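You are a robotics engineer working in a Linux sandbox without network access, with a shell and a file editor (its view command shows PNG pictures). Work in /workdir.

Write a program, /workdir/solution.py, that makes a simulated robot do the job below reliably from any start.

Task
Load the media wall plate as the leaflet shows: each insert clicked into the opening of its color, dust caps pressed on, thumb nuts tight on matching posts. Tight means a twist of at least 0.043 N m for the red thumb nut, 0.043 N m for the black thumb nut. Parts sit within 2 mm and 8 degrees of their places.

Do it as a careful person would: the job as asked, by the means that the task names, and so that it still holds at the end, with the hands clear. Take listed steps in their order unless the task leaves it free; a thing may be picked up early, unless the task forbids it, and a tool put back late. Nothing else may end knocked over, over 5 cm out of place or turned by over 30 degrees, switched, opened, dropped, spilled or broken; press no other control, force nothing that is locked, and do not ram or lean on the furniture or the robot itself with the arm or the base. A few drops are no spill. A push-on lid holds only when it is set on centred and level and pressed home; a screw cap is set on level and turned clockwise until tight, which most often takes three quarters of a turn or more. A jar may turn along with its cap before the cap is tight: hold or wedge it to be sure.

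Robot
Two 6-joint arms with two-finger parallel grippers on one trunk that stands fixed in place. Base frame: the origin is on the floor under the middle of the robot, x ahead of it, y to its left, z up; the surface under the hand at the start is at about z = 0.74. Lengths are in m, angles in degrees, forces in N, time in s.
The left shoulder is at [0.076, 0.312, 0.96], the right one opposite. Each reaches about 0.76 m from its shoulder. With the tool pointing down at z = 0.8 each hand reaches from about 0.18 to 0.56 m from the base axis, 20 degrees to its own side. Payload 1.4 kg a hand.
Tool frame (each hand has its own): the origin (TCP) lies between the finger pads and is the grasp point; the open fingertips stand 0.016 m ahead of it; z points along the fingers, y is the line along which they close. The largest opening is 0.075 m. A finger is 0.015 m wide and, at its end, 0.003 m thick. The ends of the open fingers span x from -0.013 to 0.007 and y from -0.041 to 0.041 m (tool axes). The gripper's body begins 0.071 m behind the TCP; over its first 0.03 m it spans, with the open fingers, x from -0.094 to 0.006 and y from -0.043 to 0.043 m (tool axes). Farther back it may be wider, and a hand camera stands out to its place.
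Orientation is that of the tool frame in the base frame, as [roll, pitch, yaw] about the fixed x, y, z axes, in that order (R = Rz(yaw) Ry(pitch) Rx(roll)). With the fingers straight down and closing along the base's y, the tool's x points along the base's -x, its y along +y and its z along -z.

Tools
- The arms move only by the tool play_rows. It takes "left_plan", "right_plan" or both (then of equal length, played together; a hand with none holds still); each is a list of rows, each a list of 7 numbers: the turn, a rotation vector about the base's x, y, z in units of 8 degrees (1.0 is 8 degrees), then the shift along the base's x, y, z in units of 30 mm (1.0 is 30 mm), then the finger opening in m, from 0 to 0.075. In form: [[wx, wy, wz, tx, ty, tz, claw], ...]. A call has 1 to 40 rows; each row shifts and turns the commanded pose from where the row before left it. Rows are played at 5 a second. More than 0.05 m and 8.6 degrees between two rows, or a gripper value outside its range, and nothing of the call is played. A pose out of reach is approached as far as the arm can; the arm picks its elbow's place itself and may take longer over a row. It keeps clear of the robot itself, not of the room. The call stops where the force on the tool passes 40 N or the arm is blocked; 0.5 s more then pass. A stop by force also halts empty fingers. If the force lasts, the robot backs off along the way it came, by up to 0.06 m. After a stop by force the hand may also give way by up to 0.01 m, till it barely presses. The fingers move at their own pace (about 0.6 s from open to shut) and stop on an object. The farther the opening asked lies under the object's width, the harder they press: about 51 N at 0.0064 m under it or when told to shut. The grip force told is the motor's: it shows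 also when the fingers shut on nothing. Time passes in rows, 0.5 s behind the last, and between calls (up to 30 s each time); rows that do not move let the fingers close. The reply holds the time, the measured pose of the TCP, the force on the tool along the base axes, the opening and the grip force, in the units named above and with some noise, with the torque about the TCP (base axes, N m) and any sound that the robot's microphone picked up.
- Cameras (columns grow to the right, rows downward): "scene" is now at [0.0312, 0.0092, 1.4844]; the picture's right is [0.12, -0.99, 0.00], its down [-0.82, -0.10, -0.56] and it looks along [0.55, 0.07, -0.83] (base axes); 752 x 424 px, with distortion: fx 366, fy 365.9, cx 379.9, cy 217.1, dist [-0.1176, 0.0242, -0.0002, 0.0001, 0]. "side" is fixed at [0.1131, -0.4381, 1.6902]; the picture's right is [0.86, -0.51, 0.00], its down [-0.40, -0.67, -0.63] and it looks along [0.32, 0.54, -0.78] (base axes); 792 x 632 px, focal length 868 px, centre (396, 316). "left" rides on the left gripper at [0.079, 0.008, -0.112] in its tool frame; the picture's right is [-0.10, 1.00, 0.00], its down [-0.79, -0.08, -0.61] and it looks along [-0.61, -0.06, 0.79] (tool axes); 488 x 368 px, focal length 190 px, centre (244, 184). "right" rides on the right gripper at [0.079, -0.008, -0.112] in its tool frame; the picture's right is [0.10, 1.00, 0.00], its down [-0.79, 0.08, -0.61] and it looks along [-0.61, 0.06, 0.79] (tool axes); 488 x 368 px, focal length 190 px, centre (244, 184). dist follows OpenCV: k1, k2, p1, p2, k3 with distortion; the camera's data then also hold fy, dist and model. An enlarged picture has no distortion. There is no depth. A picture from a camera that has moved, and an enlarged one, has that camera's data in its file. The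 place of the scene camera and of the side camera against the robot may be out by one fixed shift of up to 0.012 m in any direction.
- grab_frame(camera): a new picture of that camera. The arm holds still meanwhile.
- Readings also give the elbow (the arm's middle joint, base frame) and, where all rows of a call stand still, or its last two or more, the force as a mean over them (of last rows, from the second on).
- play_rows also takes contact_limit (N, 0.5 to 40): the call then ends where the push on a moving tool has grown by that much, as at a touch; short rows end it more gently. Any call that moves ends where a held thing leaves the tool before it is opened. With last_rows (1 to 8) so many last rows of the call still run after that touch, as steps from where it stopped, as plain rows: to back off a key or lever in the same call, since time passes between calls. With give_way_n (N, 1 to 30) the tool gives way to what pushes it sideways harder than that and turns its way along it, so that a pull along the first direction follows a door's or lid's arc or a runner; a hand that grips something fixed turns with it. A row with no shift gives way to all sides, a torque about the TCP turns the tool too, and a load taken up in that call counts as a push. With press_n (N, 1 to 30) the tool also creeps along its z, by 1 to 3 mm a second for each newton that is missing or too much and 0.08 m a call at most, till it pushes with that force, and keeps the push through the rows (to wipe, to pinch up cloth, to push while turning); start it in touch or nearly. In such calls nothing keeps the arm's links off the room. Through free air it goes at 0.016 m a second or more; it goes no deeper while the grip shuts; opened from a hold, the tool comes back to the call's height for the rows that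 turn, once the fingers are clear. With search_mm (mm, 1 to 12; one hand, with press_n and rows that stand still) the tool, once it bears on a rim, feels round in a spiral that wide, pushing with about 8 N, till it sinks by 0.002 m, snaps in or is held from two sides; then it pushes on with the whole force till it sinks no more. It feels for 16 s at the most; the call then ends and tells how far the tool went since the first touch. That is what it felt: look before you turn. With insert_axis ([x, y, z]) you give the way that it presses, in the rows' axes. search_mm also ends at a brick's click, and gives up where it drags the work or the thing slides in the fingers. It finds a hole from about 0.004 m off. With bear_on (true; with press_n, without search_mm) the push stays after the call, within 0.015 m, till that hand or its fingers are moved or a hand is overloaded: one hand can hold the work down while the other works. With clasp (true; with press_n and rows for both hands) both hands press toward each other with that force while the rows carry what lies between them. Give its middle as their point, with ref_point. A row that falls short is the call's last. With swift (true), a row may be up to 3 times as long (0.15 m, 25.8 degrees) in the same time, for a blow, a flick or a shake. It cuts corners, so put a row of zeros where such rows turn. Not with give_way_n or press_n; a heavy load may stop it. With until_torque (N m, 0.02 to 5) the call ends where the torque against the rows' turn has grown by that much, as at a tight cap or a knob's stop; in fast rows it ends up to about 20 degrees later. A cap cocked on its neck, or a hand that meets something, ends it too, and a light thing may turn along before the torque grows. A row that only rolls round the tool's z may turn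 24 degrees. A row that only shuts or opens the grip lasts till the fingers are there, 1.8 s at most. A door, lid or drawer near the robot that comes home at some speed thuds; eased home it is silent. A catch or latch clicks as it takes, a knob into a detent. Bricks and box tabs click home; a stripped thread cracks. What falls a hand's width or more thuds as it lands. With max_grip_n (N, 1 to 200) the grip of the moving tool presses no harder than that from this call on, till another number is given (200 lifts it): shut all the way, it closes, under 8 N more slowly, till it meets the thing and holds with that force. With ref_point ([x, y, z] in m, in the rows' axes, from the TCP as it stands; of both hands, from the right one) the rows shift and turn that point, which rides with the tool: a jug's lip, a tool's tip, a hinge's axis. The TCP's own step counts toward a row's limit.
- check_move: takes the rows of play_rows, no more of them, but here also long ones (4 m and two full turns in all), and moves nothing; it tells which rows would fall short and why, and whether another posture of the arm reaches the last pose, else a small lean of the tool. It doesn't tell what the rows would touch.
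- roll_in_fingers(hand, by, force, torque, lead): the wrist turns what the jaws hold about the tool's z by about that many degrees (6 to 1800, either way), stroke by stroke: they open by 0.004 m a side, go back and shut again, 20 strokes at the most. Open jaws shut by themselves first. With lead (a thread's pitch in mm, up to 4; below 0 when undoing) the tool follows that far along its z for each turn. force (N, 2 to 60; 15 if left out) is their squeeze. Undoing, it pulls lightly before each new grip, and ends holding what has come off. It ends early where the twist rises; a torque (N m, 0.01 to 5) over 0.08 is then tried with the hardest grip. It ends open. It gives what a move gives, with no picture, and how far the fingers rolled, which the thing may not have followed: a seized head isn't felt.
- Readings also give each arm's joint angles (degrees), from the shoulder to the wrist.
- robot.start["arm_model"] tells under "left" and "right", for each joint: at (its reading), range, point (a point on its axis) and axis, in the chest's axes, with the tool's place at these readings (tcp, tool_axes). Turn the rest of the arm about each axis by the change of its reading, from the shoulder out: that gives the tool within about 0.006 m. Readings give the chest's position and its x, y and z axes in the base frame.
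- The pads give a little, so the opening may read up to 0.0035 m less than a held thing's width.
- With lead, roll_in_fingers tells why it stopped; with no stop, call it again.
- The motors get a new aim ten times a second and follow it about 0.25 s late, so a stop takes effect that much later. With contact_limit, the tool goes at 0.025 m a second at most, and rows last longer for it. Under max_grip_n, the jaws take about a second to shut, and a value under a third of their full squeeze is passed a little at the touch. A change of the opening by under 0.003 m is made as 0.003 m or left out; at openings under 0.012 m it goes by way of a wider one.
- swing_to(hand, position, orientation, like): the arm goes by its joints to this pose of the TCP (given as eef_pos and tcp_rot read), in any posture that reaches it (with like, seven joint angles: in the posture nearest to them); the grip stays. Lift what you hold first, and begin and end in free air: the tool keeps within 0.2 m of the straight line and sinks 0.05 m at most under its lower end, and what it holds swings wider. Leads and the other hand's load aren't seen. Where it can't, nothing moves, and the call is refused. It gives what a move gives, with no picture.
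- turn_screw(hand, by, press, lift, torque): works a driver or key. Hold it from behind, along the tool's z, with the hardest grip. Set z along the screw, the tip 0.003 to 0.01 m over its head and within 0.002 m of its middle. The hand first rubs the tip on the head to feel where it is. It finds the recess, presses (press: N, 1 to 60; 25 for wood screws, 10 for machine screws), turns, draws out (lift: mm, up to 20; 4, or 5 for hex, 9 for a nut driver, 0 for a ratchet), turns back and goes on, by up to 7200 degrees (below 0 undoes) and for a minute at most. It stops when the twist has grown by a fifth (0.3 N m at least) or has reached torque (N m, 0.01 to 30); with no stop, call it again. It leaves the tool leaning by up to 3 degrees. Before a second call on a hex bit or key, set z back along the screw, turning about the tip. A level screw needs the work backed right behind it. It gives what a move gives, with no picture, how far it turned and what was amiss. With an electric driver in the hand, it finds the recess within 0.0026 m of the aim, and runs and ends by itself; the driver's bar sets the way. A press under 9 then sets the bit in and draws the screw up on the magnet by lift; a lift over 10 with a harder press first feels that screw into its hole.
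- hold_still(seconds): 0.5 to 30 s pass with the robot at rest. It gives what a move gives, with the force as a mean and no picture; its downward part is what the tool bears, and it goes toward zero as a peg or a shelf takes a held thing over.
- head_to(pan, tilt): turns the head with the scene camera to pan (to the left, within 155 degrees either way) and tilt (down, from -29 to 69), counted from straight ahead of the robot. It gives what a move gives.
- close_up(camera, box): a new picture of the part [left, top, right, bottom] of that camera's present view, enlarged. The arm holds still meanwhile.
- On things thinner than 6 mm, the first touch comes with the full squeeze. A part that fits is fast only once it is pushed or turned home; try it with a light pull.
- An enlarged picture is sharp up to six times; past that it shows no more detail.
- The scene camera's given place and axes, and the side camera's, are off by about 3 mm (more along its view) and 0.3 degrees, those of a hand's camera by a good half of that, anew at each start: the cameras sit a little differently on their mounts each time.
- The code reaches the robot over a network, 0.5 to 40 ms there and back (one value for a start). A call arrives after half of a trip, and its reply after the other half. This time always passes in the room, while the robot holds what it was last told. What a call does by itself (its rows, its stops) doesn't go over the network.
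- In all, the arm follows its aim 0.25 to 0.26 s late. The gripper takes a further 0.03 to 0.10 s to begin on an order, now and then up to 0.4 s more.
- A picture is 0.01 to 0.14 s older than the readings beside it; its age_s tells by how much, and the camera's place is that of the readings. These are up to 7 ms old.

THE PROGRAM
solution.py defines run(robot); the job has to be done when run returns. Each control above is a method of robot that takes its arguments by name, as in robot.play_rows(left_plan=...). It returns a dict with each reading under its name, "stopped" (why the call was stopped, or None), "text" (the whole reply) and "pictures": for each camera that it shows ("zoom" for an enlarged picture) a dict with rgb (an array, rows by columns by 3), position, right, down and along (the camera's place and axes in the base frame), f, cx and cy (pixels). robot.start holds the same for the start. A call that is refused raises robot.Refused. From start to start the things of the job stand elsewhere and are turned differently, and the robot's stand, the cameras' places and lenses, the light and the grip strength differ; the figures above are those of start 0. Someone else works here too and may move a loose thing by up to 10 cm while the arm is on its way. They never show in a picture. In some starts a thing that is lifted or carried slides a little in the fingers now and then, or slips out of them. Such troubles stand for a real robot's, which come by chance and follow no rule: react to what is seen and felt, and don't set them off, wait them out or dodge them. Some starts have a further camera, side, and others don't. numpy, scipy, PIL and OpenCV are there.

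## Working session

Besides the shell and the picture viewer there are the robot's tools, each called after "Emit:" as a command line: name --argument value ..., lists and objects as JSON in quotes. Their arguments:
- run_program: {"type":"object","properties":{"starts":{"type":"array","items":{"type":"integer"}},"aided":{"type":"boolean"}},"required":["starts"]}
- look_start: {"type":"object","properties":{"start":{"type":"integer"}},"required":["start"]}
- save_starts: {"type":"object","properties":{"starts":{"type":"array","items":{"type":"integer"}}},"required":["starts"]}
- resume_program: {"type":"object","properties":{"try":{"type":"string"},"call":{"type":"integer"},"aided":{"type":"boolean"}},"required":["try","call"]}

Start 0 reads:
t: 0.0
left_eef_pos: [0.2403, 0.4813, 1.0215]
left_tcp_rot: [179.0, 0.2, -179.2]
left_ft_force: [0.5, 0.6, -0.2]
left_torque: [0.02, -0.02, 0.0]
left_finger_gap: 0.075
left_grip_force: 0.1
left_joint angles: [-38.7, 3.5, 0.0, 91.4, 84.3, 90.7, -37.9]
left_elbow: [0.088, 0.323, 1.2229]
right_eef_pos: [0.2742, -0.4392, 0.9857]
right_tcp_rot: [-179.6, -1.9, 179.3]
right_ft_force: [-0.6, -0.2, -0.3]
right_torque: [-0.04, 0.01, -0.02]
right_finger_gap: 0.075
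right_grip_force: 0.0
right_joint angles: [-27.7, 5.9, 0.0, 97.4, 78.1, 91.2, -27.1]
right_elbow: [0.102, -0.3219, 1.2229]
chest position: [0.0002, 0.0001, 0.96]
chest axes: [[1.0, -0.0004, 0.0], [0.0004, 1.0, 0.0], [0.0, 0.0, 1.0]]
head pan, tilt: [6.8, 56.1]
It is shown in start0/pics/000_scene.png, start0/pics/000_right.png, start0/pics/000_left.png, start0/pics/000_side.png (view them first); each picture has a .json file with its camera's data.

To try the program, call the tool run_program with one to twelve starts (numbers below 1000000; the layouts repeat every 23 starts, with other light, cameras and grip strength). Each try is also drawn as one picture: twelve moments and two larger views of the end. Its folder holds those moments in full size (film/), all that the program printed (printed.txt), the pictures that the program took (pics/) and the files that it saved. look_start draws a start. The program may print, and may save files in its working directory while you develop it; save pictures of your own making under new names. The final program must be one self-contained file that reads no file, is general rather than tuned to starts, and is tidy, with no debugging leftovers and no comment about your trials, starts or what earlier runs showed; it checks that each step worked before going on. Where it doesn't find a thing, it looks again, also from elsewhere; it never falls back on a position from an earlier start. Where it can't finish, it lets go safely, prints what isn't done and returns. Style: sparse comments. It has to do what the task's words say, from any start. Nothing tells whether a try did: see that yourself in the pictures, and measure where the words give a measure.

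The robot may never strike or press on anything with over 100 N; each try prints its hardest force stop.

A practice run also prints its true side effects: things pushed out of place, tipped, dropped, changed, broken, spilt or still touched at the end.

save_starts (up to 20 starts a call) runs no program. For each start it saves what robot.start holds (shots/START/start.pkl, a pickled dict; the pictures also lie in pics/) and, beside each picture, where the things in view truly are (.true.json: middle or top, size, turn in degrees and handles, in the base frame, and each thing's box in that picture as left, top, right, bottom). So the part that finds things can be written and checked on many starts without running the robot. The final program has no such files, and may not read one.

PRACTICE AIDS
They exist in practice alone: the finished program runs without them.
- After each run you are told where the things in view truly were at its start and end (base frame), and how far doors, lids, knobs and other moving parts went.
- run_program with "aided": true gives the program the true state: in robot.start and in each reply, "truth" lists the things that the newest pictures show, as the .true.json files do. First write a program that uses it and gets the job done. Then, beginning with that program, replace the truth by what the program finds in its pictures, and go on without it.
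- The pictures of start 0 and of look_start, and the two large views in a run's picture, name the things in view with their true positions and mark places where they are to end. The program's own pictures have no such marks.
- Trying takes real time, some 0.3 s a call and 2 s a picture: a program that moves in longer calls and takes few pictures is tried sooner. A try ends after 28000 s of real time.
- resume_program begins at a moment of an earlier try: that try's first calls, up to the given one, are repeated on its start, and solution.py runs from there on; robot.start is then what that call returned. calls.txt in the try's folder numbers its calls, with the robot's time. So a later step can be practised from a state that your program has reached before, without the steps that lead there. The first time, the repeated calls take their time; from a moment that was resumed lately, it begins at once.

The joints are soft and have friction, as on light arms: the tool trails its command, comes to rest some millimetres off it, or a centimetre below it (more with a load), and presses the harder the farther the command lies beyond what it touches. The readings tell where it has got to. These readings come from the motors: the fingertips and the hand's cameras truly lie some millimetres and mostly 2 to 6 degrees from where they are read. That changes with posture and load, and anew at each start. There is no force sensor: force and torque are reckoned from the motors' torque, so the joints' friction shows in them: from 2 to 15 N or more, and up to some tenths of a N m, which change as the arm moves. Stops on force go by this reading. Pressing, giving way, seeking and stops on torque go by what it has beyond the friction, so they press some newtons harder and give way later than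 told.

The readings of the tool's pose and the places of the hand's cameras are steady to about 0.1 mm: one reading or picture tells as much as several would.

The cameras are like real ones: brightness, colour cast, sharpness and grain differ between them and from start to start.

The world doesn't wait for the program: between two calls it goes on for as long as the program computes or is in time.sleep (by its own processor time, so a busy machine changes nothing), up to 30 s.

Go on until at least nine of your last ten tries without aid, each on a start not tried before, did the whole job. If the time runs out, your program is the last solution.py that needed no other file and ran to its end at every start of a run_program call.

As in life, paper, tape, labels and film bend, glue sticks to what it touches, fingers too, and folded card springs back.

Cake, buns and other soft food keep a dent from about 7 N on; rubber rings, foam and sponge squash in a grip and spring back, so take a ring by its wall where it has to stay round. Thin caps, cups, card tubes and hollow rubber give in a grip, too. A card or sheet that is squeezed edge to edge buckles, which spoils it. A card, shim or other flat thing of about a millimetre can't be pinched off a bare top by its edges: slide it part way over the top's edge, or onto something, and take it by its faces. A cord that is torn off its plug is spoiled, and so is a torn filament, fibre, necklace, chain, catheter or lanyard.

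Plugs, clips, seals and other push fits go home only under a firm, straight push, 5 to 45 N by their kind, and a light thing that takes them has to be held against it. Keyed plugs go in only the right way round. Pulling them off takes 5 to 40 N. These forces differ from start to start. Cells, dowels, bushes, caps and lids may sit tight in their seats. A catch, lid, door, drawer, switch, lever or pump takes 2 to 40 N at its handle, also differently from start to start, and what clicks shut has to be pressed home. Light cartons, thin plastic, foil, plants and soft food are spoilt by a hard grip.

```bash
cd /workdir; ls -laR . | head -50; cat start0/pics/*.json; nproc; free -g; python3 -c "import cv2, numpy, scipy; print(cv2.__version__, numpy.__version__, scipy.__version__)"; python3 --version
```

```text
.:
total 16
drwxr-xr-x  4 agent agent 4096 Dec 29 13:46 .
drwxr-xr-x 22 root  root  4096 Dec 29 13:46 ..
drwxr-xr-x  2 agent agent 4096 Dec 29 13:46 pics
drwxr-xr-x  3 agent agent 4096 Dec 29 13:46 start0

./pics:
total 8
drwxr-xr-x 2 agent agent 4096 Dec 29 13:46 .
drwxr-xr-x 4 agent agent 4096 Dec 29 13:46 ..

./start0:
total 12
drwxr-xr-x 3 agent agent 4096 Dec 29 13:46 .
drwxr-xr-x 4 agent agent 4096 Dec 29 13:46 ..
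drwxr-xr-x 2 agent agent 4096 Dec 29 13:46 pics

./start0/pics:
total 1784
drwxr-xr-x 2 agent agent   4096 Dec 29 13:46 .
drwxr-xr-x 3 agent agent   4096 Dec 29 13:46 ..
-rw-r--r-- 1 agent agent    199 Jan  1  1970 000_left.json
-rw-r--r-- 1 agent agent 314038 Jan  1  1970 000_left.png
-rw-r--r-- 1 agent agent    200 Jan  1  1970 000_right.json
-rw-r--r-- 1 agent agent 288384 Jan  1  1970 000_right.png
-rw-r--r-- 1 agent agent    277 Jan  1  1970 000_scene.json
-rw-r--r-- 1 agent agent 484694 Jan  1  1970 000_scene.png
-rw-r--r-- 1 agent agent    198 Jan  1  1970 000_side.json
-rw-r--r-- 1 agent agent 707858 Jan  1  1970 000_side.png
{"position": [0.1612, 0.4855, 1.1344], "right": [0.0844, 0.9962, 0.0193], "down": [0.7864, -0.0785, 0.6127], "along": [0.6119, -0.0366, -0.7901], "f": 190.5, "cx": 244.0, "cy": 184.0, "age_s": 0.034}{"position": [0.1988, -0.4453, 1.1017], "right": [-0.0847, 0.9964, -0.0019], "down": [0.8074, 0.0698, 0.5859], "along": [0.5839, 0.0481, -0.8104], "f": 190.5, "cx": 244.0, "cy": 184.0, "age_s": 0.032}{"position": [0.0312, 0.0092, 1.4844], "right": [0.1176, -0.9931, 0.0], "down": [-0.8239, -0.0976, -0.5583], "along": [0.5544, 0.0657, -0.8296], "f": 366.0, "cx": 379.9, "cy": 217.1, "fy": 365.9, "dist": [-0.1176, 0.0242, -0.0002, 0.0001, 0], "model": "radial", "age_s": 0.054}{"position": [0.1131, -0.4381, 1.6902], "right": [0.8574, -0.5146, 0.0], "down": [-0.4011, -0.6683, -0.6265], "along": [0.3224, 0.5372, -0.7795], "f": 868.2, "cx": 396.0, "cy": 316.0, "age_s": 0.08}2
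               total        used        free      shared  buff/cache   available
Mem:               3           0           3           0           0           3
Swap:              0           0           0
4.12.0 2.3.5 1.16.1
Python 3.13.15
```

View /workdir/start0/pics/000_scene.png

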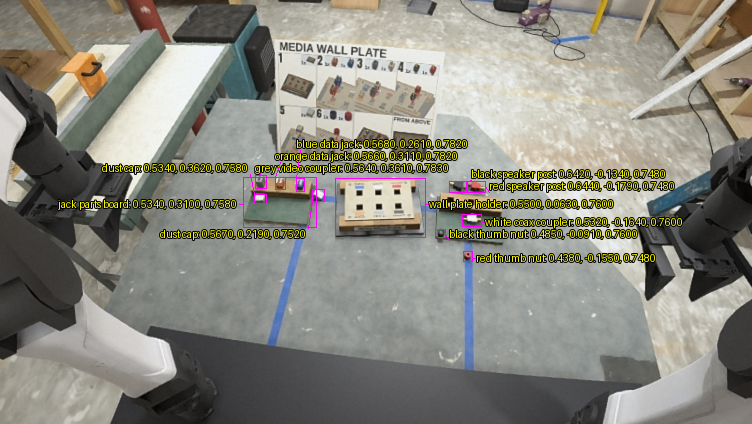

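View /workdir/start0/pics/000_right.png

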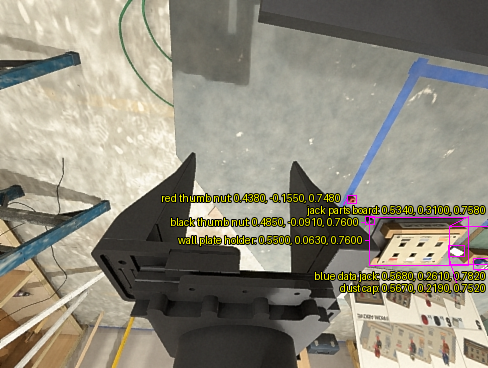

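View /workdir/start0/pics/000_left.png

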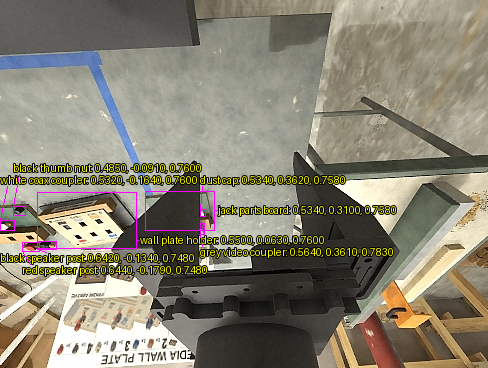

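View /workdir/start0/pics/000_side.png

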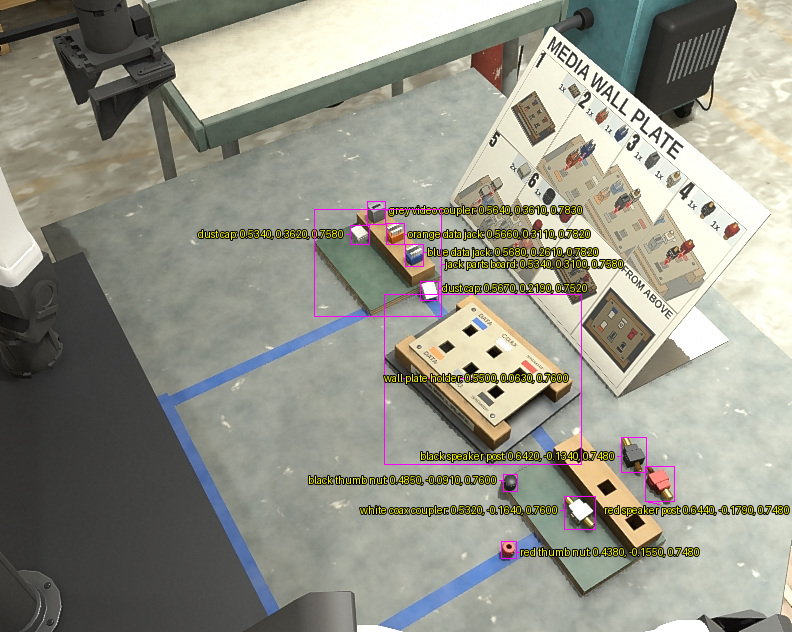

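Emit:
save_starts --starts '[0,1,2,3,4,5,6,7,8,9,10,11,12,13,14,15,16,17,18,19]'

```text
shots/0: start.pkl, pics/000_scene.true.json, pics/000_right.true.json, pics/000_left.true.json, pics/000_side.true.json
shots/1: start.pkl, pics/000_scene.true.json, pics/000_right.true.json, pics/000_left.true.json, pics/000_side.true.json
shots/2: start.pkl, pics/000_scene.true.json, pics/000_right.true.json, pics/000_left.true.json, pics/000_side.true.json
shots/3: start.pkl, pics/000_scene.true.json, pics/000_right.true.json, pics/000_left.true.json, pics/000_side.true.json
shots/4: start.pkl, pics/000_scene.true.json, pics/000_right.true.json, pics/000_left.true.json, pics/000_side.true.json
shots/5: start.pkl, pics/000_scene.true.json, pics/000_right.true.json, pics/000_left.true.json, pics/000_side.true.json
shots/6: start.pkl, pics/000_scene.true.json, pics/000_right.true.json, pics/000_left.true.json, pics/000_side.true.json
shots/7: start.pkl, pics/000_scene.true.json, pics/000_right.true.json, pics/000_left.true.json, pics/000_side.true.json
shots/8: start.pkl, pics/000_scene.true.json, pics/000_right.true.json, pics/000_left.true.json, pics/000_side.true.json
shots/9: start.pkl, pics/000_scene.true.json, pics/000_right.true.json, pics/000_left.true.json, pics/000_side.true.json
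shots/10: start.pkl, pics/000_scene.true.json, pics/000_right.true.json, pics/000_left.true.json, pics/000_side.true.json
shots/11: start.pkl, pics/000_scene.true.json, pics/000_right.true.json, pics/000_left.true.json, pics/000_side.true.json
shots/12: start.pkl, pics/000_scene.true.json, pics/000_right.true.json, pics/000_left.true.json, pics/000_side.true.json
shots/13: start.pkl, pics/000_scene.true.json, pics/000_right.true.json, pics/000_left.true.json, pics/000_side.true.json
shots/14: start.pkl, pics/000_scene.true.json, pics/000_right.true.json, pics/000_left.true.json, pics/000_side.true.json
shots/15: start.pkl, pics/000_scene.true.json, pics/000_right.true.json, pics/000_left.true.json, pics/000_side.true.json
shots/16: start.pkl, pics/000_scene.true.json, pics/000_right.true.json, pics/000_left.true.json, pics/000_side.true.json
shots/17: start.pkl, pics/000_scene.true.json, pics/000_right.true.json, pics/000_left.true.json, pics/000_side.true.json
shots/18: start.pkl, pics/000_scene.true.json, pics/000_right.true.json, pics/000_left.true.json, pics/000_side.true.json
shots/19: start.pkl, pics/000_scene.true.json, pics/000_right.true.json, pics/000_left.true.json, pics/000_side.true.json
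```

```bash
cd /workdir; cat > solution.py <<'EOF'
import numpy as np, pickle
from PIL import Image
def run(robot):
    s = robot.start
    for k, v in s.items():
        if k != 'pictures':
            print(k, ':', v)
    print([a for a in dir(robot) if not a.startswith('_')])
    for cam, box in [('scene', [270, 30, 450, 160]), ('scene', [320, 165, 440, 245]), ('scene', [230, 160, 340, 240]), ('scene', [420, 170, 530, 270]),
                     ('side', [440, 20, 780, 400]), ('side', [480, 30, 640, 200]), ('side', [590, 100, 770, 280]), ('side', [450, 130, 620, 300]), ('side', [560, 250, 700, 400]), ('side', [380, 280, 590, 470]), ('side', [310, 190, 450, 320]), ('side', [490, 420, 690, 600])]:
        r = robot.close_up(camera=cam, box=box)
        p = r['pictures']['zoom']
        print(cam, box, p['rgb'].shape, {k: v for k, v in p.items() if k != 'rgb'})
    print(r['text'])
EOF
```

```text
(no output)
```

Emit:
run_program --starts '[0]' --aided true

```text
start 0: the program ran to its end; ended at 0 s after 12 calls; force stops 0; side effects: none; picture: runs/002_start0/film.png
truly, at the start (base frame, m): wall plate holder middle [0.55, 0.063, 0.76], turned -81.0 degrees; grey video coupler middle [0.564, 0.361, 0.783], turned -88.0 degrees; orange data jack middle [0.566, 0.311, 0.782], turned -88.0 degrees; blue data jack middle [0.568, 0.261, 0.782], turned -88.0 degrees; black speaker post middle [0.642, -0.134, 0.748], turned -106.0 degrees; white coax coupler middle [0.532, -0.164, 0.76], turned 93.0 degrees; red speaker post middle [0.644, -0.179, 0.748], turned 82.0 degrees; dust cap middle [0.567, 0.219, 0.752], turned -10.0 degrees; dust cap middle [0.534, 0.362, 0.758], turned 4.0 degrees; red thumb nut middle [0.438, -0.155,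 0.748], turned 10.0 degrees; black thumb nut middle [0.485, -0.091, 0.76], turned 163.0 degrees; jack parts board middle [0.534, 0.31, 0.758], turned -88.0 degrees
truly, at the end (base frame, m): wall plate holder middle [0.55, 0.063, 0.76], turned -81.0 degrees; grey video coupler middle [0.564, 0.361, 0.783], turned -88.0 degrees; orange data jack middle [0.566, 0.311, 0.782], turned -88.0 degrees; blue data jack middle [0.568, 0.261, 0.782], turned -88.0 degrees; black speaker post middle [0.642, -0.134, 0.748], turned -106.0 degrees; white coax coupler middle [0.532, -0.164, 0.76], turned 93.0 degrees; red speaker post middle [0.644, -0.179, 0.748], turned 82.0 degrees; dust cap middle [0.567, 0.219, 0.752], turned -10.0 degrees; dust cap middle [0.534, 0.362, 0.758], turned 4.0 degrees; red thumb nut middle [0.438, -0.155, 0.748], turned 10.0 degrees; black thumb nut middle [0.485, -0.091, 0.76], turned 163.0 degrees; jack parts board middle [0.534, 0.31, 0.758], turned -88.0 degrees
ion': array([0.0312, 0.0092, 1.4844]), 'right': array([ 0.1181, -0.993 ,  0.    ]), 'down': array([-0.8238, -0.098 , -0.5583]), 'along': array([ 0.5544,  0.0659, -0.8296]), 'f': 1506.2, 'cx': -22.7, 'cy': 197.9, 'age_s': 0.031}
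side [440, 20, 780, 400] (632, 792, 3) {'position': array([ 0.1131, -0.4381,  1.6902]), 'right': array([ 0.8574, -0.5146,  0.    ]), 'down': array([-0.4011, -0.6683, -0.6265]), 'along': array([ 0.3224,  0.5372, -0.7795]), 'f': 1444.0, 'cx': 133.4, 'cy': 492.3, 'age_s': 0.087}
side [480, 30, 640, 200] (632, 792, 3) {'position': array([ 0.1131, -0.4381,  1.6902]), 'right': array([ 0.8574, -0.5146,  0.    ]), 'down': array([-0.4011, -0.6683, -0.6265]), 'along': array([ 0.3224,  0.5372, -0.7795]), 'f': 3227.7, 'cx': -213.7, 'cy': 1063.2, 'age_s': 0.117}
side [590, 100, 770, 280] (632, 792, 3) {'position': array([ 0.1131, -0.4381,  1.6902]), 'right': array([ 0.8574, -0.5146,  0.    ]), 'down': array([-0.4011, -0.6683, -0.6265]), 'along': array([ 0.3224,  0.5372, -0.7795]), 'f': 3048.4, 'cx': -598.4, 'cy': 758.4, 'age_s': 0.08}
side [450, 130, 620, 300] (632, 792, 3) {'position': array([ 0.1131, -0.4381,  1.6902]), 'right': array([ 0.8574, -0.5146,  0.    ]), 'down': array([-0.4011, -0.6683, -0.6265]), 'along': array([ 0.3224,  0.5372, -0.7795]), 'f': 3227.7, 'cx': -120.8, 'cy': 691.5, 'age_s': 0.1}
side [560, 250, 700, 400] (632, 792, 3) {'position': array([ 0.1131, -0.4381,  1.6902]), 'right': array([ 0.8574, -0.5146,  0.    ]), 'down': array([-0.4011, -0.6683, -0.6265]), 'along': array([ 0.3224,  0.5372, -0.7795]), 'f': 3658.0, 'cx': -589.9, 'cy': 278.1, 'age_s': 0.064}
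side [380, 280, 590, 470] (632, 792, 3) {'position': array([ 0.1131, -0.4381,  1.6902]), 'right': array([ 0.8574, -0.5146,  0.    ]), 'down': array([-0.4011, -0.6683, -0.6265]), 'along': array([ 0.3224,  0.5372, -0.7795]), 'f': 2887.9, 'cx': 100.0, 'cy': 119.7, 'age_s': 0.094}
side [310, 190, 450, 320] (632, 792, 3) {'position': array([ 0.1131, -0.4381,  1.6902]), 'right': array([ 0.8574, -0.5146,  0.    ]), 'down': array([-0.4011, -0.6683, -0.6265]), 'along': array([ 0.3224,  0.5372, -0.7795]), 'f': 4220.8, 'cx': 473.8, 'cy': 612.6, 'age_s': 0.124}
side [490, 420, 690, 600] (632, 792, 3) {'position': array([ 0.1131, -0.4381,  1.6902]), 'right': array([ 0.8574, -0.5146,  0.    ]), 'down': array([-0.4011, -0.6683, -0.6265]), 'along': array([ 0.3224,  0.5372, -0.7795]), 'f': 3048.4, 'cx': -285.2, 'cy': -365.2, 'age_s': 0.087}
3.51 times; it has an f, cx and cy of its own
```

```bash
cd /workdir; ls -R runs | head -80; cat runs/002_start0/printed.txt | cut -c1-3000 | head -40; cat shots/0/pics/000_side.true.json
```

```text
runs:
002_start0

runs/002_start0:
calls.txt
film
film.png
pics
printed.txt
solution.py

runs/002_start0/film:
00_0s.png
01_0s.png
02_0s.png
03_0s.png
04_0s.png
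05_0s.png
06_0s.png
07_0s.png
08_0s.png
09_0s.png
10_0s.png
11_0s.png

runs/002_start0/pics:
000_left.json
000_left.png
000_right.json
000_right.png
000_scene.json
000_scene.png
000_side.json
000_side.png
001_zoom.json
001_zoom.png
002_zoom.json
002_zoom.png
003_zoom.json
003_zoom.png
004_zoom.json
004_zoom.png
005_zoom.json
005_zoom.png
006_zoom.json
006_zoom.png
007_zoom.json
007_zoom.png
008_zoom.json
008_zoom.png
009_zoom.json
009_zoom.png
010_zoom.json
010_zoom.png
011_zoom.json
011_zoom.png
012_zoom.json
012_zoom.png
stopped : None
text : t: 0.0
left_eef_pos: [0.2403, 0.4813, 1.0215]
left_tcp_rot: [179.0, 0.2, -179.2]
left_ft_force: [0.5, 0.6, -0.2]
left_torque: [0.02, -0.02, 0.0]
left_finger_gap: 0.075
left_grip_force: 0.1
left_joint angles: [-38.7, 3.5, 0.0, 91.4, 84.3, 90.7, -37.9]
left_elbow: [0.088, 0.323, 1.2229]
right_eef_pos: [0.2742, -0.4392, 0.9857]
right_tcp_rot: [-179.6, -1.9, 179.3]
right_ft_force: [-0.6, -0.2, -0.3]
right_torque: [-0.04, 0.01, -0.02]
right_finger_gap: 0.075
right_grip_force: 0.0
right_joint angles: [-27.7, 5.9, 0.0, 97.4, 78.1, 91.2, -27.1]
right_elbow: [0.102, -0.3219, 1.2229]
chest position: [0.0002, 0.0001, 0.96]
chest axes: [[1.0, -0.0004, 0.0], [0.0004, 1.0, 0.0], [0.0, 0.0, 1.0]]
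head pan, tilt: [6.8, 56.1]
t : 0.0
left_eef_pos : [0.2403, 0.4813, 1.0215]
left_tcp_rot : [179.0, 0.2, -179.2]
left_ft_force : [0.5, 0.6, -0.2]
left_torque : [0.02, -0.02, 0.0]
left_finger_gap : 0.075
left_grip_force : 0.1
left_joint angles : [-38.7, 3.5, 0.0, 91.4, 84.3, 90.7, -37.9]
left_elbow : [0.088, 0.323, 1.2229]
right_eef_pos : [0.2742, -0.4392, 0.9857]
right_tcp_rot : [-179.6, -1.9, 179.3]
right_ft_force : [-0.6, -0.2, -0.3]
right_torque : [-0.04, 0.01, -0.02]
right_finger_gap : 0.075
right_grip_force : 0.0
right_joint angles : [-27.7, 5.9, 0.0, 97.4, 78.1, 91.2, -27.1]
right_elbow : [0.102, -0.3219, 1.2229]
chest position : [0.0002, 0.0001, 0.96]
chest axes : [[1.0, -0.0004, 0.0], [0.0004, 1.0, 0.0], [0.0, 0.0, 1.0]]
{"time_s": 0.0, "things": [{"name": "wall plate holder", "centre": [0.55, 0.063, 0.76], "size": [0.21, 0.16, 0.04], "yaw": -81.0, "tilt": 0, "foot_top_z": [0.74, 0.78], "box": [384, 294, 581, 464]}, {"name": "grey video coupler", "centre": [0.564, 0.361, 0.783], "size": [0.017, 0.021, 0.033], "yaw": -88.0, "tilt": 0, "foot_top_z": [0.767, 0.8], "box": [367, 201, 385, 224]}, {"name": "orange data jack", "centre": [0.566, 0.311, 0.782], "size": [0.017, 0.021, 0.031], "yaw": -88.0, "tilt": 0, "foot_top_z": [0.767, 0.798], "box": [386, 223, 404, 244]}, {"name": "blue data jack", "centre": [0.568, 0.261, 0.782], "size": [0.017, 0.021, 0.031], "yaw": -88.0, "tilt": 0, "foot_top_z": [0.767, 0.798], "box": [405, 244, 423, 266]}, {"name": "black speaker post", "centre": [0.642, -0.134, 0.748], "size": [0.017, 0.021, 0.047], "yaw": -106.0, "tilt": 90, "foot_top_z": [0.74, 0.757], "box": [621, 437, 646, 472]}, {"name": "white coax coupler", "centre": [0.532, -0.164, 0.76], "size": [0.017, 0.021, 0.044], "yaw": 93.0, "tilt": 90, "foot_top_z": [0.752, 0.769],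 "box": [564, 496, 595, 529]}, {"name": "red speaker post", "centre": [0.644, -0.179, 0.748], "size": [0.017, 0.021, 0.047], "yaw": 82.0, "tilt": 90, "foot_top_z": [0.74, 0.757], "box": [645, 466, 674, 501]}, {"name": "dust cap", "centre": [0.567, 0.219, 0.752], "size": [0.018, 0.023, 0.012], "yaw": -10.0, "tilt": 36, "foot_top_z": [0.74, 0.763], "box": [420, 281, 438, 300]}, {"name": "dust cap", "centre": [0.534, 0.362, 0.758], "size": [0.018, 0.023, 0.012], "yaw": 4.0, "tilt": 0, "foot_top_z": [0.752, 0.764], "box": [350, 225, 369, 244]}, {"name": "red thumb nut", "centre": [0.438, -0.155, 0.748], "size": [0.016, 0.016, 0.016], "yaw": 10.0, "tilt": 180, "foot_top_z": [0.74, 0.756], "box": [501, 541, 516, 558]}, {"name": "black thumb nut", "centre": [0.485, -0.091, 0.76], "size": [0.016, 0.016, 0.016], "yaw": 163.0, "tilt": 0, "foot_top_z": [0.752, 0.768], "box": [503, 474, 517, 491]}, {"name": "jack parts board", "centre": [0.534, 0.31, 0.758], "size": [0.16, 0.12, 0.036], "yaw": -88.0, "tilt": 0, "foot_top_z": [0.74, 0.776], "box": [314, 209, 441, 316]}]}
```

View /workdir/runs/002_start0/pics/001_zoom.png

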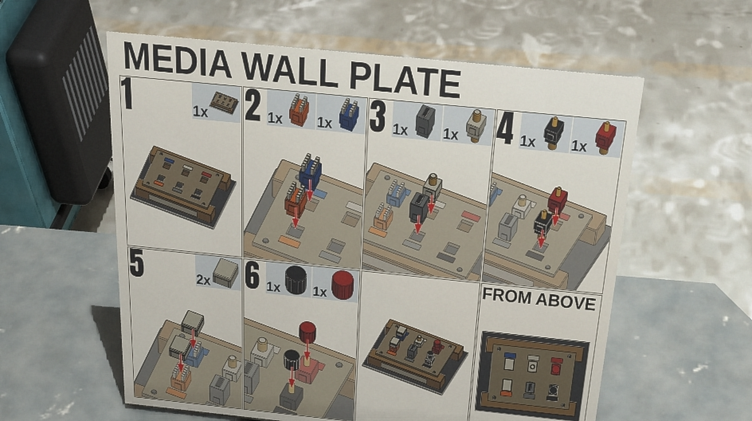

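View /workdir/runs/002_start0/pics/005_zoom.png

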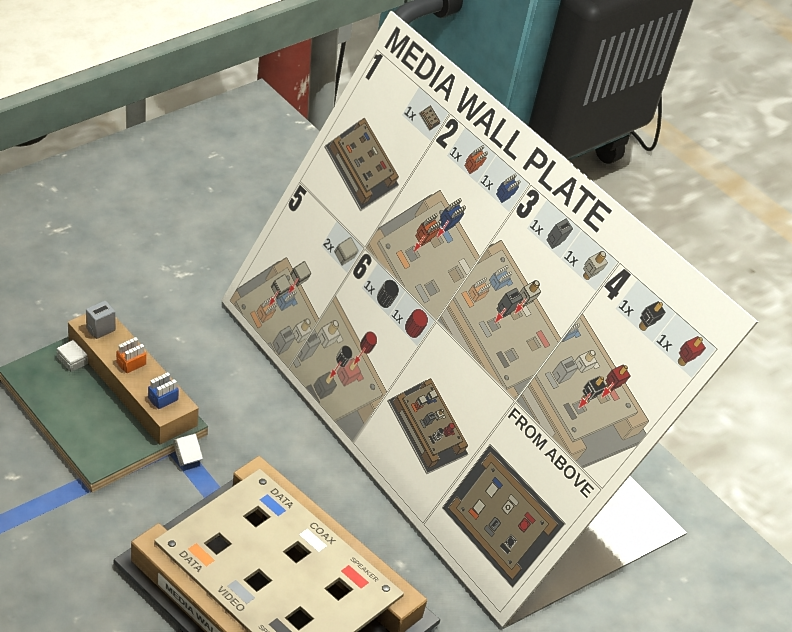

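View /workdir/runs/002_start0/pics/010_zoom.png

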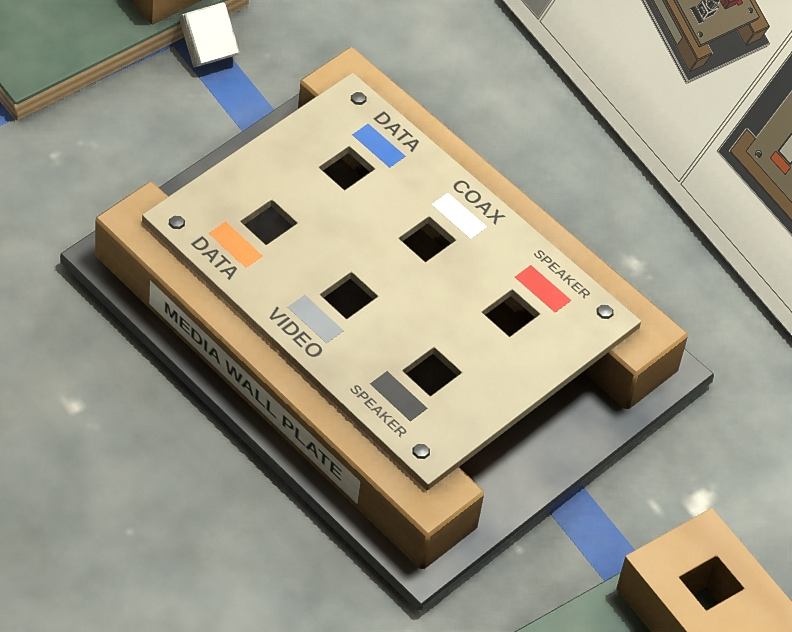

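View /workdir/runs/002_start0/pics/011_zoom.png

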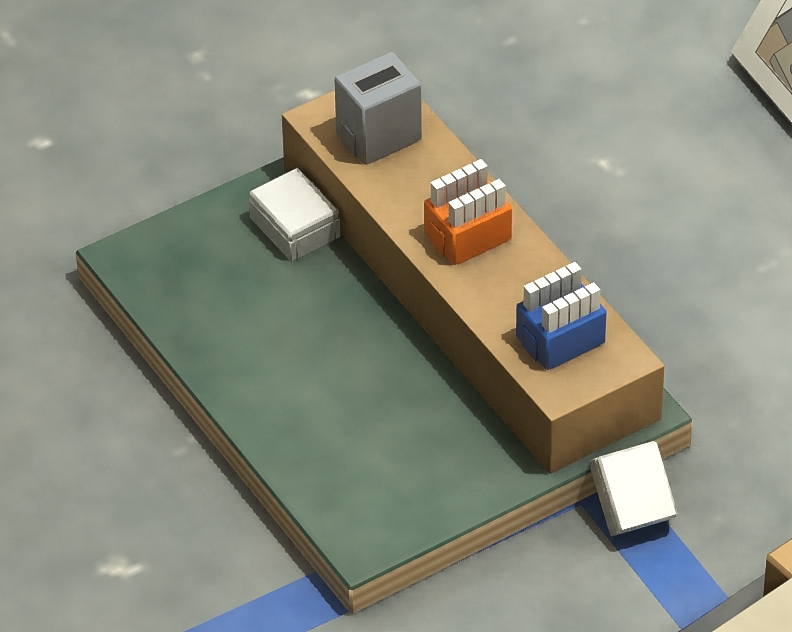

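View /workdir/runs/002_start0/pics/012_zoom.png

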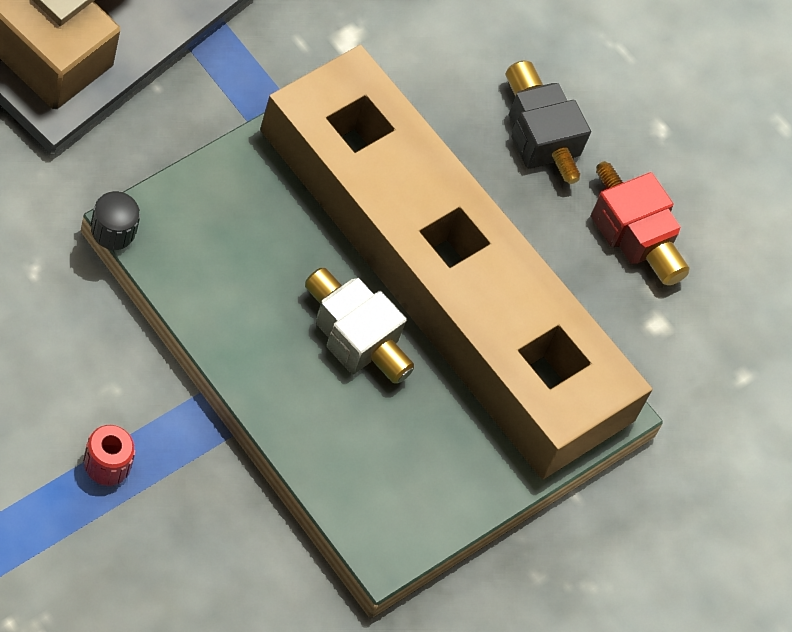

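View /workdir/runs/002_start0/pics/002_zoom.png

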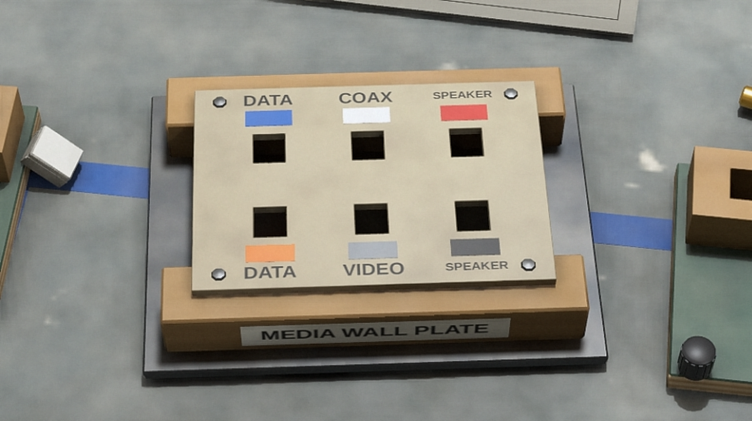

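```bash
cd /workdir; cat runs/002_start0/printed.txt | cut -c1-2500 | sed -n 40,48p; cat runs/002_start0/calls.txt
```

```text
chest axes : [[1.0, -0.0004, 0.0], [0.0004, 1.0, 0.0], [0.0, 0.0, 1.0]]
head pan, tilt : [6.8, 56.1]
truth : [{'name': 'wall plate holder', 'centre': [0.55, 0.063, 0.76], 'size': [0.21, 0.16, 0.04], 'yaw': -81.0, 'tilt': 0, 'foot_top_z': [0.74, 0.78]}, {'name': 'grey video coupler', 'centre': [0.564, 0.361, 0.783], 'size': [0.017, 0.021, 0.033], 'yaw': -88.0, 'tilt': 0, 'foot_top_z': [0.767, 0.8]}, {'name': 'orange data jack', 'centre': [0.566, 0.311, 0.782], 'size': [0.017, 0.021, 0.031], 'yaw': -88.0, 'tilt': 0, 'foot_top_z': [0.767, 0.798]}, {'name': 'blue data jack', 'centre': [0.568, 0.261, 0.782], 'size': [0.017, 0.021, 0.031], 'yaw': -88.0, 'tilt': 0, 'foot_top_z': [0.767, 0.798]}, {'name': 'black speaker post', 'centre': [0.642, -0.134, 0.748], 'size': [0.017, 0.021, 0.047], 'yaw': -106.0, 'tilt': 90, 'foot_top_z': [0.74, 0.757]}, {'name': 'white coax coupler', 'centre': [0.532, -0.164, 0.76], 'size': [0.017, 0.021, 0.044], 'yaw': 93.0, 'tilt': 90, 'foot_top_z': [0.752, 0.769]}, {'name': 'red speaker post', 'centre': [0.644, -0.179, 0.748], 'size': [0.017, 0.021, 0.047], 'yaw': 82.0, 'tilt': 90, 'foot_top_z': [0.74, 0.757]}, {'name': 'dust cap', 'centre': [0.567, 0.219, 0.752], 'size': [0.018, 0.023, 0.012], 'yaw': -10.0, 'tilt': 36, 'foot_top_z': [0.74, 0.763]}, {'name': 'dust cap', 'centre': [0.534, 0.362, 0.758], 'size': [0.018, 0.023, 0.012], 'yaw': 4.0, 'tilt': 0, 'foot_top_z': [0.752, 0.764]}, {'name': 'red thumb nut', 'centre': [0.438, -0.155, 0.748], 'size': [0.016, 0.016, 0.016], 'yaw': 10.0, 'tilt': 180, 'foot_top_z': [0.74, 0.756]}, {'name': 'black thumb nut', 'centre': [0.485, -0.091, 0.76], 'size': [0.016, 0.016, 0.016], 'yaw':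 163.0, 'tilt': 0, 'foot_top_z': [0.752, 0.768]}, {'name': 'jack parts board', 'centre': [0.534, 0.31, 0.758], 'size': [0.16, 0.12, 0.036], 'yaw': -88.0, 'tilt': 0, 'foot_top_z': [0.74, 0.776]}]
arm_model : {'left': {'at': [-38.7, 3.54, 0.0, 91.44, 84.28, 90.66, -37.9], 'range': [[-148.0, 173.0], [-88.0, 118.0], [0.0, 0.0], [2.0, 175.0], [-88.0, 88.0], [2.0, 178.0], [-118.0, 118.0]], 'point': [[0.06, 0.3, -0.0409], [0.0756, 0.3125, 0.0], [0.0756, 0.3125, 0.0], [0.0883, 0.3227, 0.2635], [0.2829, 0.4785, 0.302], [0.3144, 0.5039, 0.2285], [0.2837, 0.4798, 0.1927]], 'axis': [[0.0, 0.0, -1.0], [-0.6253, 0.7804, 0.0], [0.0, 0.0, 0.0], [-0.6253, 0.7804, 0.0], [-0.6253, 0.7804, 0.0], [0.7803, 0.6252, 0.0129], [-0.0029, -0.017, 0.9999]], 'slides': [False, False, False, False, False, False, False], 'tcp': [0.2401, 0.4814, 0.0616], 'tool_axes': [[-0.9999, -0.014, -0.0031], [-0.014, 0.9998, 0.017], [0.0029, 0.017, -0.9999]]}, 'right': {'at': [-27.74, 5.94, 0.0, 97.39, 78.13, 91.22, -27.07], 'range': [[-148.0, 173.0], [-88.0, 118.0], [0.0, 0.0], [2.0, 175.0], [-88.0, 88.0], [2.0, 178.0], [-118.0, 118.0]], 'point': [[0.06, -0.3, -0.0409], [0.0777, -0.3093, 0.0], [0.0777, -0.3093, 0.0], [0.1019, -0.322, 0.2626], [0.3251, -0.4394, 0.2645], [0.3584, -0.4569, 0.1895], [0.3223, -0.4388, 0.1552]], 'axis': [[0.0, 0.0, 1.0], [0.4654, 0.8851, 0.0], [0.0, 0.0, 0.0], [0.4654, 0.8851, 0.0], [0.4654, 0.8851, 0.0], [-0.8848, 0.4653, 0.0254], [-0.0324, -0.0071, -0.9995]], 'slides': [False, False, False, False, False, False, False], 'tcp': [0.2741, -0.4392, 0.0257], 'tool_axes': [[-0.9994, 0.0115, 0.0323], [0.0112, 0.9999, -0.0075], [-0.0324, -0.0071, -0.9995]]}}
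['Refused', 'start']
scene [270, 30, 450, 160] (421, 752, 3) {'position': array([0.0312, 0.0092, 1.4844]), 'right': array([ 0.1179, -0.993 ,  0.    ]), 'down': array([-0.8239, -0.0978, -0.5583]), 'along': array([ 0.5544,  0.0658, -0.8296]), 'f': 1116.4, 'cx': 439.9, 'cy': 595.1, 'age_s': 0.027}
scene [320, 165, 440, 245] (421, 752, 3) {'position': array([0.0312, 0.0092, 1.4844]), 'right': array([ 0.118, -0.993,  0.   ]), 'down': array([-0.8238, -0.0979, -0.5583]), 'along': array([ 0.5544,  0.0659, -0.8296]), 'f': 1913.5, 'cx': 375.4, 'cy': 273.9, 'age_s': 0.024}
scene [230, 160, 340, 240] (421, 752, 3) {'position': array([0.0312, 0.0092, 1.4844]), 'right': array([ 0.1181, -0.993 ,  0.    ]), 'down': array([-0.8238, -0.0979, -0.5583]), 'along': array([ 0.5544,  0.0659, -0.8296]), 'f': 1882.3, 'cx': 873.1, 'cy': 300.3, 'age_s': 0.054}
scene [420, 170, 530, 270] (421, 752, 3) {'position': array([0.0312, 0.0092, 1.4844]), 'right': array([ 0.1181, -0.993 ,  0.    ]), 'down': array([-0.8238, -0.098 , -0.5583]), 'along': array([ 0.5544,  0.0659, -0.8296]), 'f': 1506.2, 'cx': -22.7, 'cy': 197.9, 'age_s': 0.031}
1 0.0 s close_up
2 0.1 s close_up
3 0.1 s close_up
4 0.1 s close_up
5 0.1 s close_up
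6 0.2 s close_up
7 0.2 s close_up
8 0.2 s close_up
9 0.2 s close_up
10 0.3 s close_up
11 0.3 s close_up
12 0.3 s close_up
```

Emit:
save_starts --starts '[23,24,25,26,27,28,29,30,31,32,33,34,35,36,37,38,39,40,41,42]'

```text
shots/23: start.pkl, pics/000_scene.true.json, pics/000_right.true.json, pics/000_left.true.json, pics/000_side.true.json
shots/24: start.pkl, pics/000_scene.true.json, pics/000_right.true.json, pics/000_left.true.json, pics/000_side.true.json
shots/25: start.pkl, pics/000_scene.true.json, pics/000_right.true.json, pics/000_left.true.json, pics/000_side.true.json
shots/26: start.pkl, pics/000_scene.true.json, pics/000_right.true.json, pics/000_left.true.json, pics/000_side.true.json
shots/27: start.pkl, pics/000_scene.true.json, pics/000_right.true.json, pics/000_left.true.json, pics/000_side.true.json
shots/28: start.pkl, pics/000_scene.true.json, pics/000_right.true.json, pics/000_left.true.json, pics/000_side.true.json
shots/29: start.pkl, pics/000_scene.true.json, pics/000_right.true.json, pics/000_left.true.json, pics/000_side.true.json
shots/30: start.pkl, pics/000_scene.true.json, pics/000_right.true.json, pics/000_left.true.json, pics/000_side.true.json
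shots/31: start.pkl, pics/000_scene.true.json, pics/000_right.true.json, pics/000_left.true.json, pics/000_side.true.json
shots/32: start.pkl, pics/000_scene.true.json, pics/000_right.true.json, pics/000_left.true.json, pics/000_side.true.json
shots/33: start.pkl, pics/000_scene.true.json, pics/000_right.true.json, pics/000_left.true.json, pics/000_side.true.json
shots/34: start.pkl, pics/000_scene.true.json, pics/000_right.true.json, pics/000_left.true.json, pics/000_side.true.json
shots/35: start.pkl, pics/000_scene.true.json, pics/000_right.true.json, pics/000_left.true.json, pics/000_side.true.json
shots/36: start.pkl, pics/000_scene.true.json, pics/000_right.true.json, pics/000_left.true.json, pics/000_side.true.json
shots/37: start.pkl, pics/000_scene.true.json, pics/000_right.true.json, pics/000_left.true.json, pics/000_side.true.json
shots/38: start.pkl, pics/000_scene.true.json, pics/000_right.true.json, pics/000_left.true.json, pics/000_side.true.json
shots/39: start.pkl, pics/000_scene.true.json, pics/000_right.true.json, pics/000_left.true.json, pics/000_side.true.json
shots/40: start.pkl, pics/000_scene.true.json, pics/000_right.true.json, pics/000_left.true.json, pics/000_side.true.json
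shots/41: start.pkl, pics/000_scene.true.json, pics/000_right.true.json, pics/000_left.true.json, pics/000_side.true.json
shots/42: start.pkl, pics/000_scene.true.json, pics/000_right.true.json, pics/000_left.true.json, pics/000_side.true.json
```

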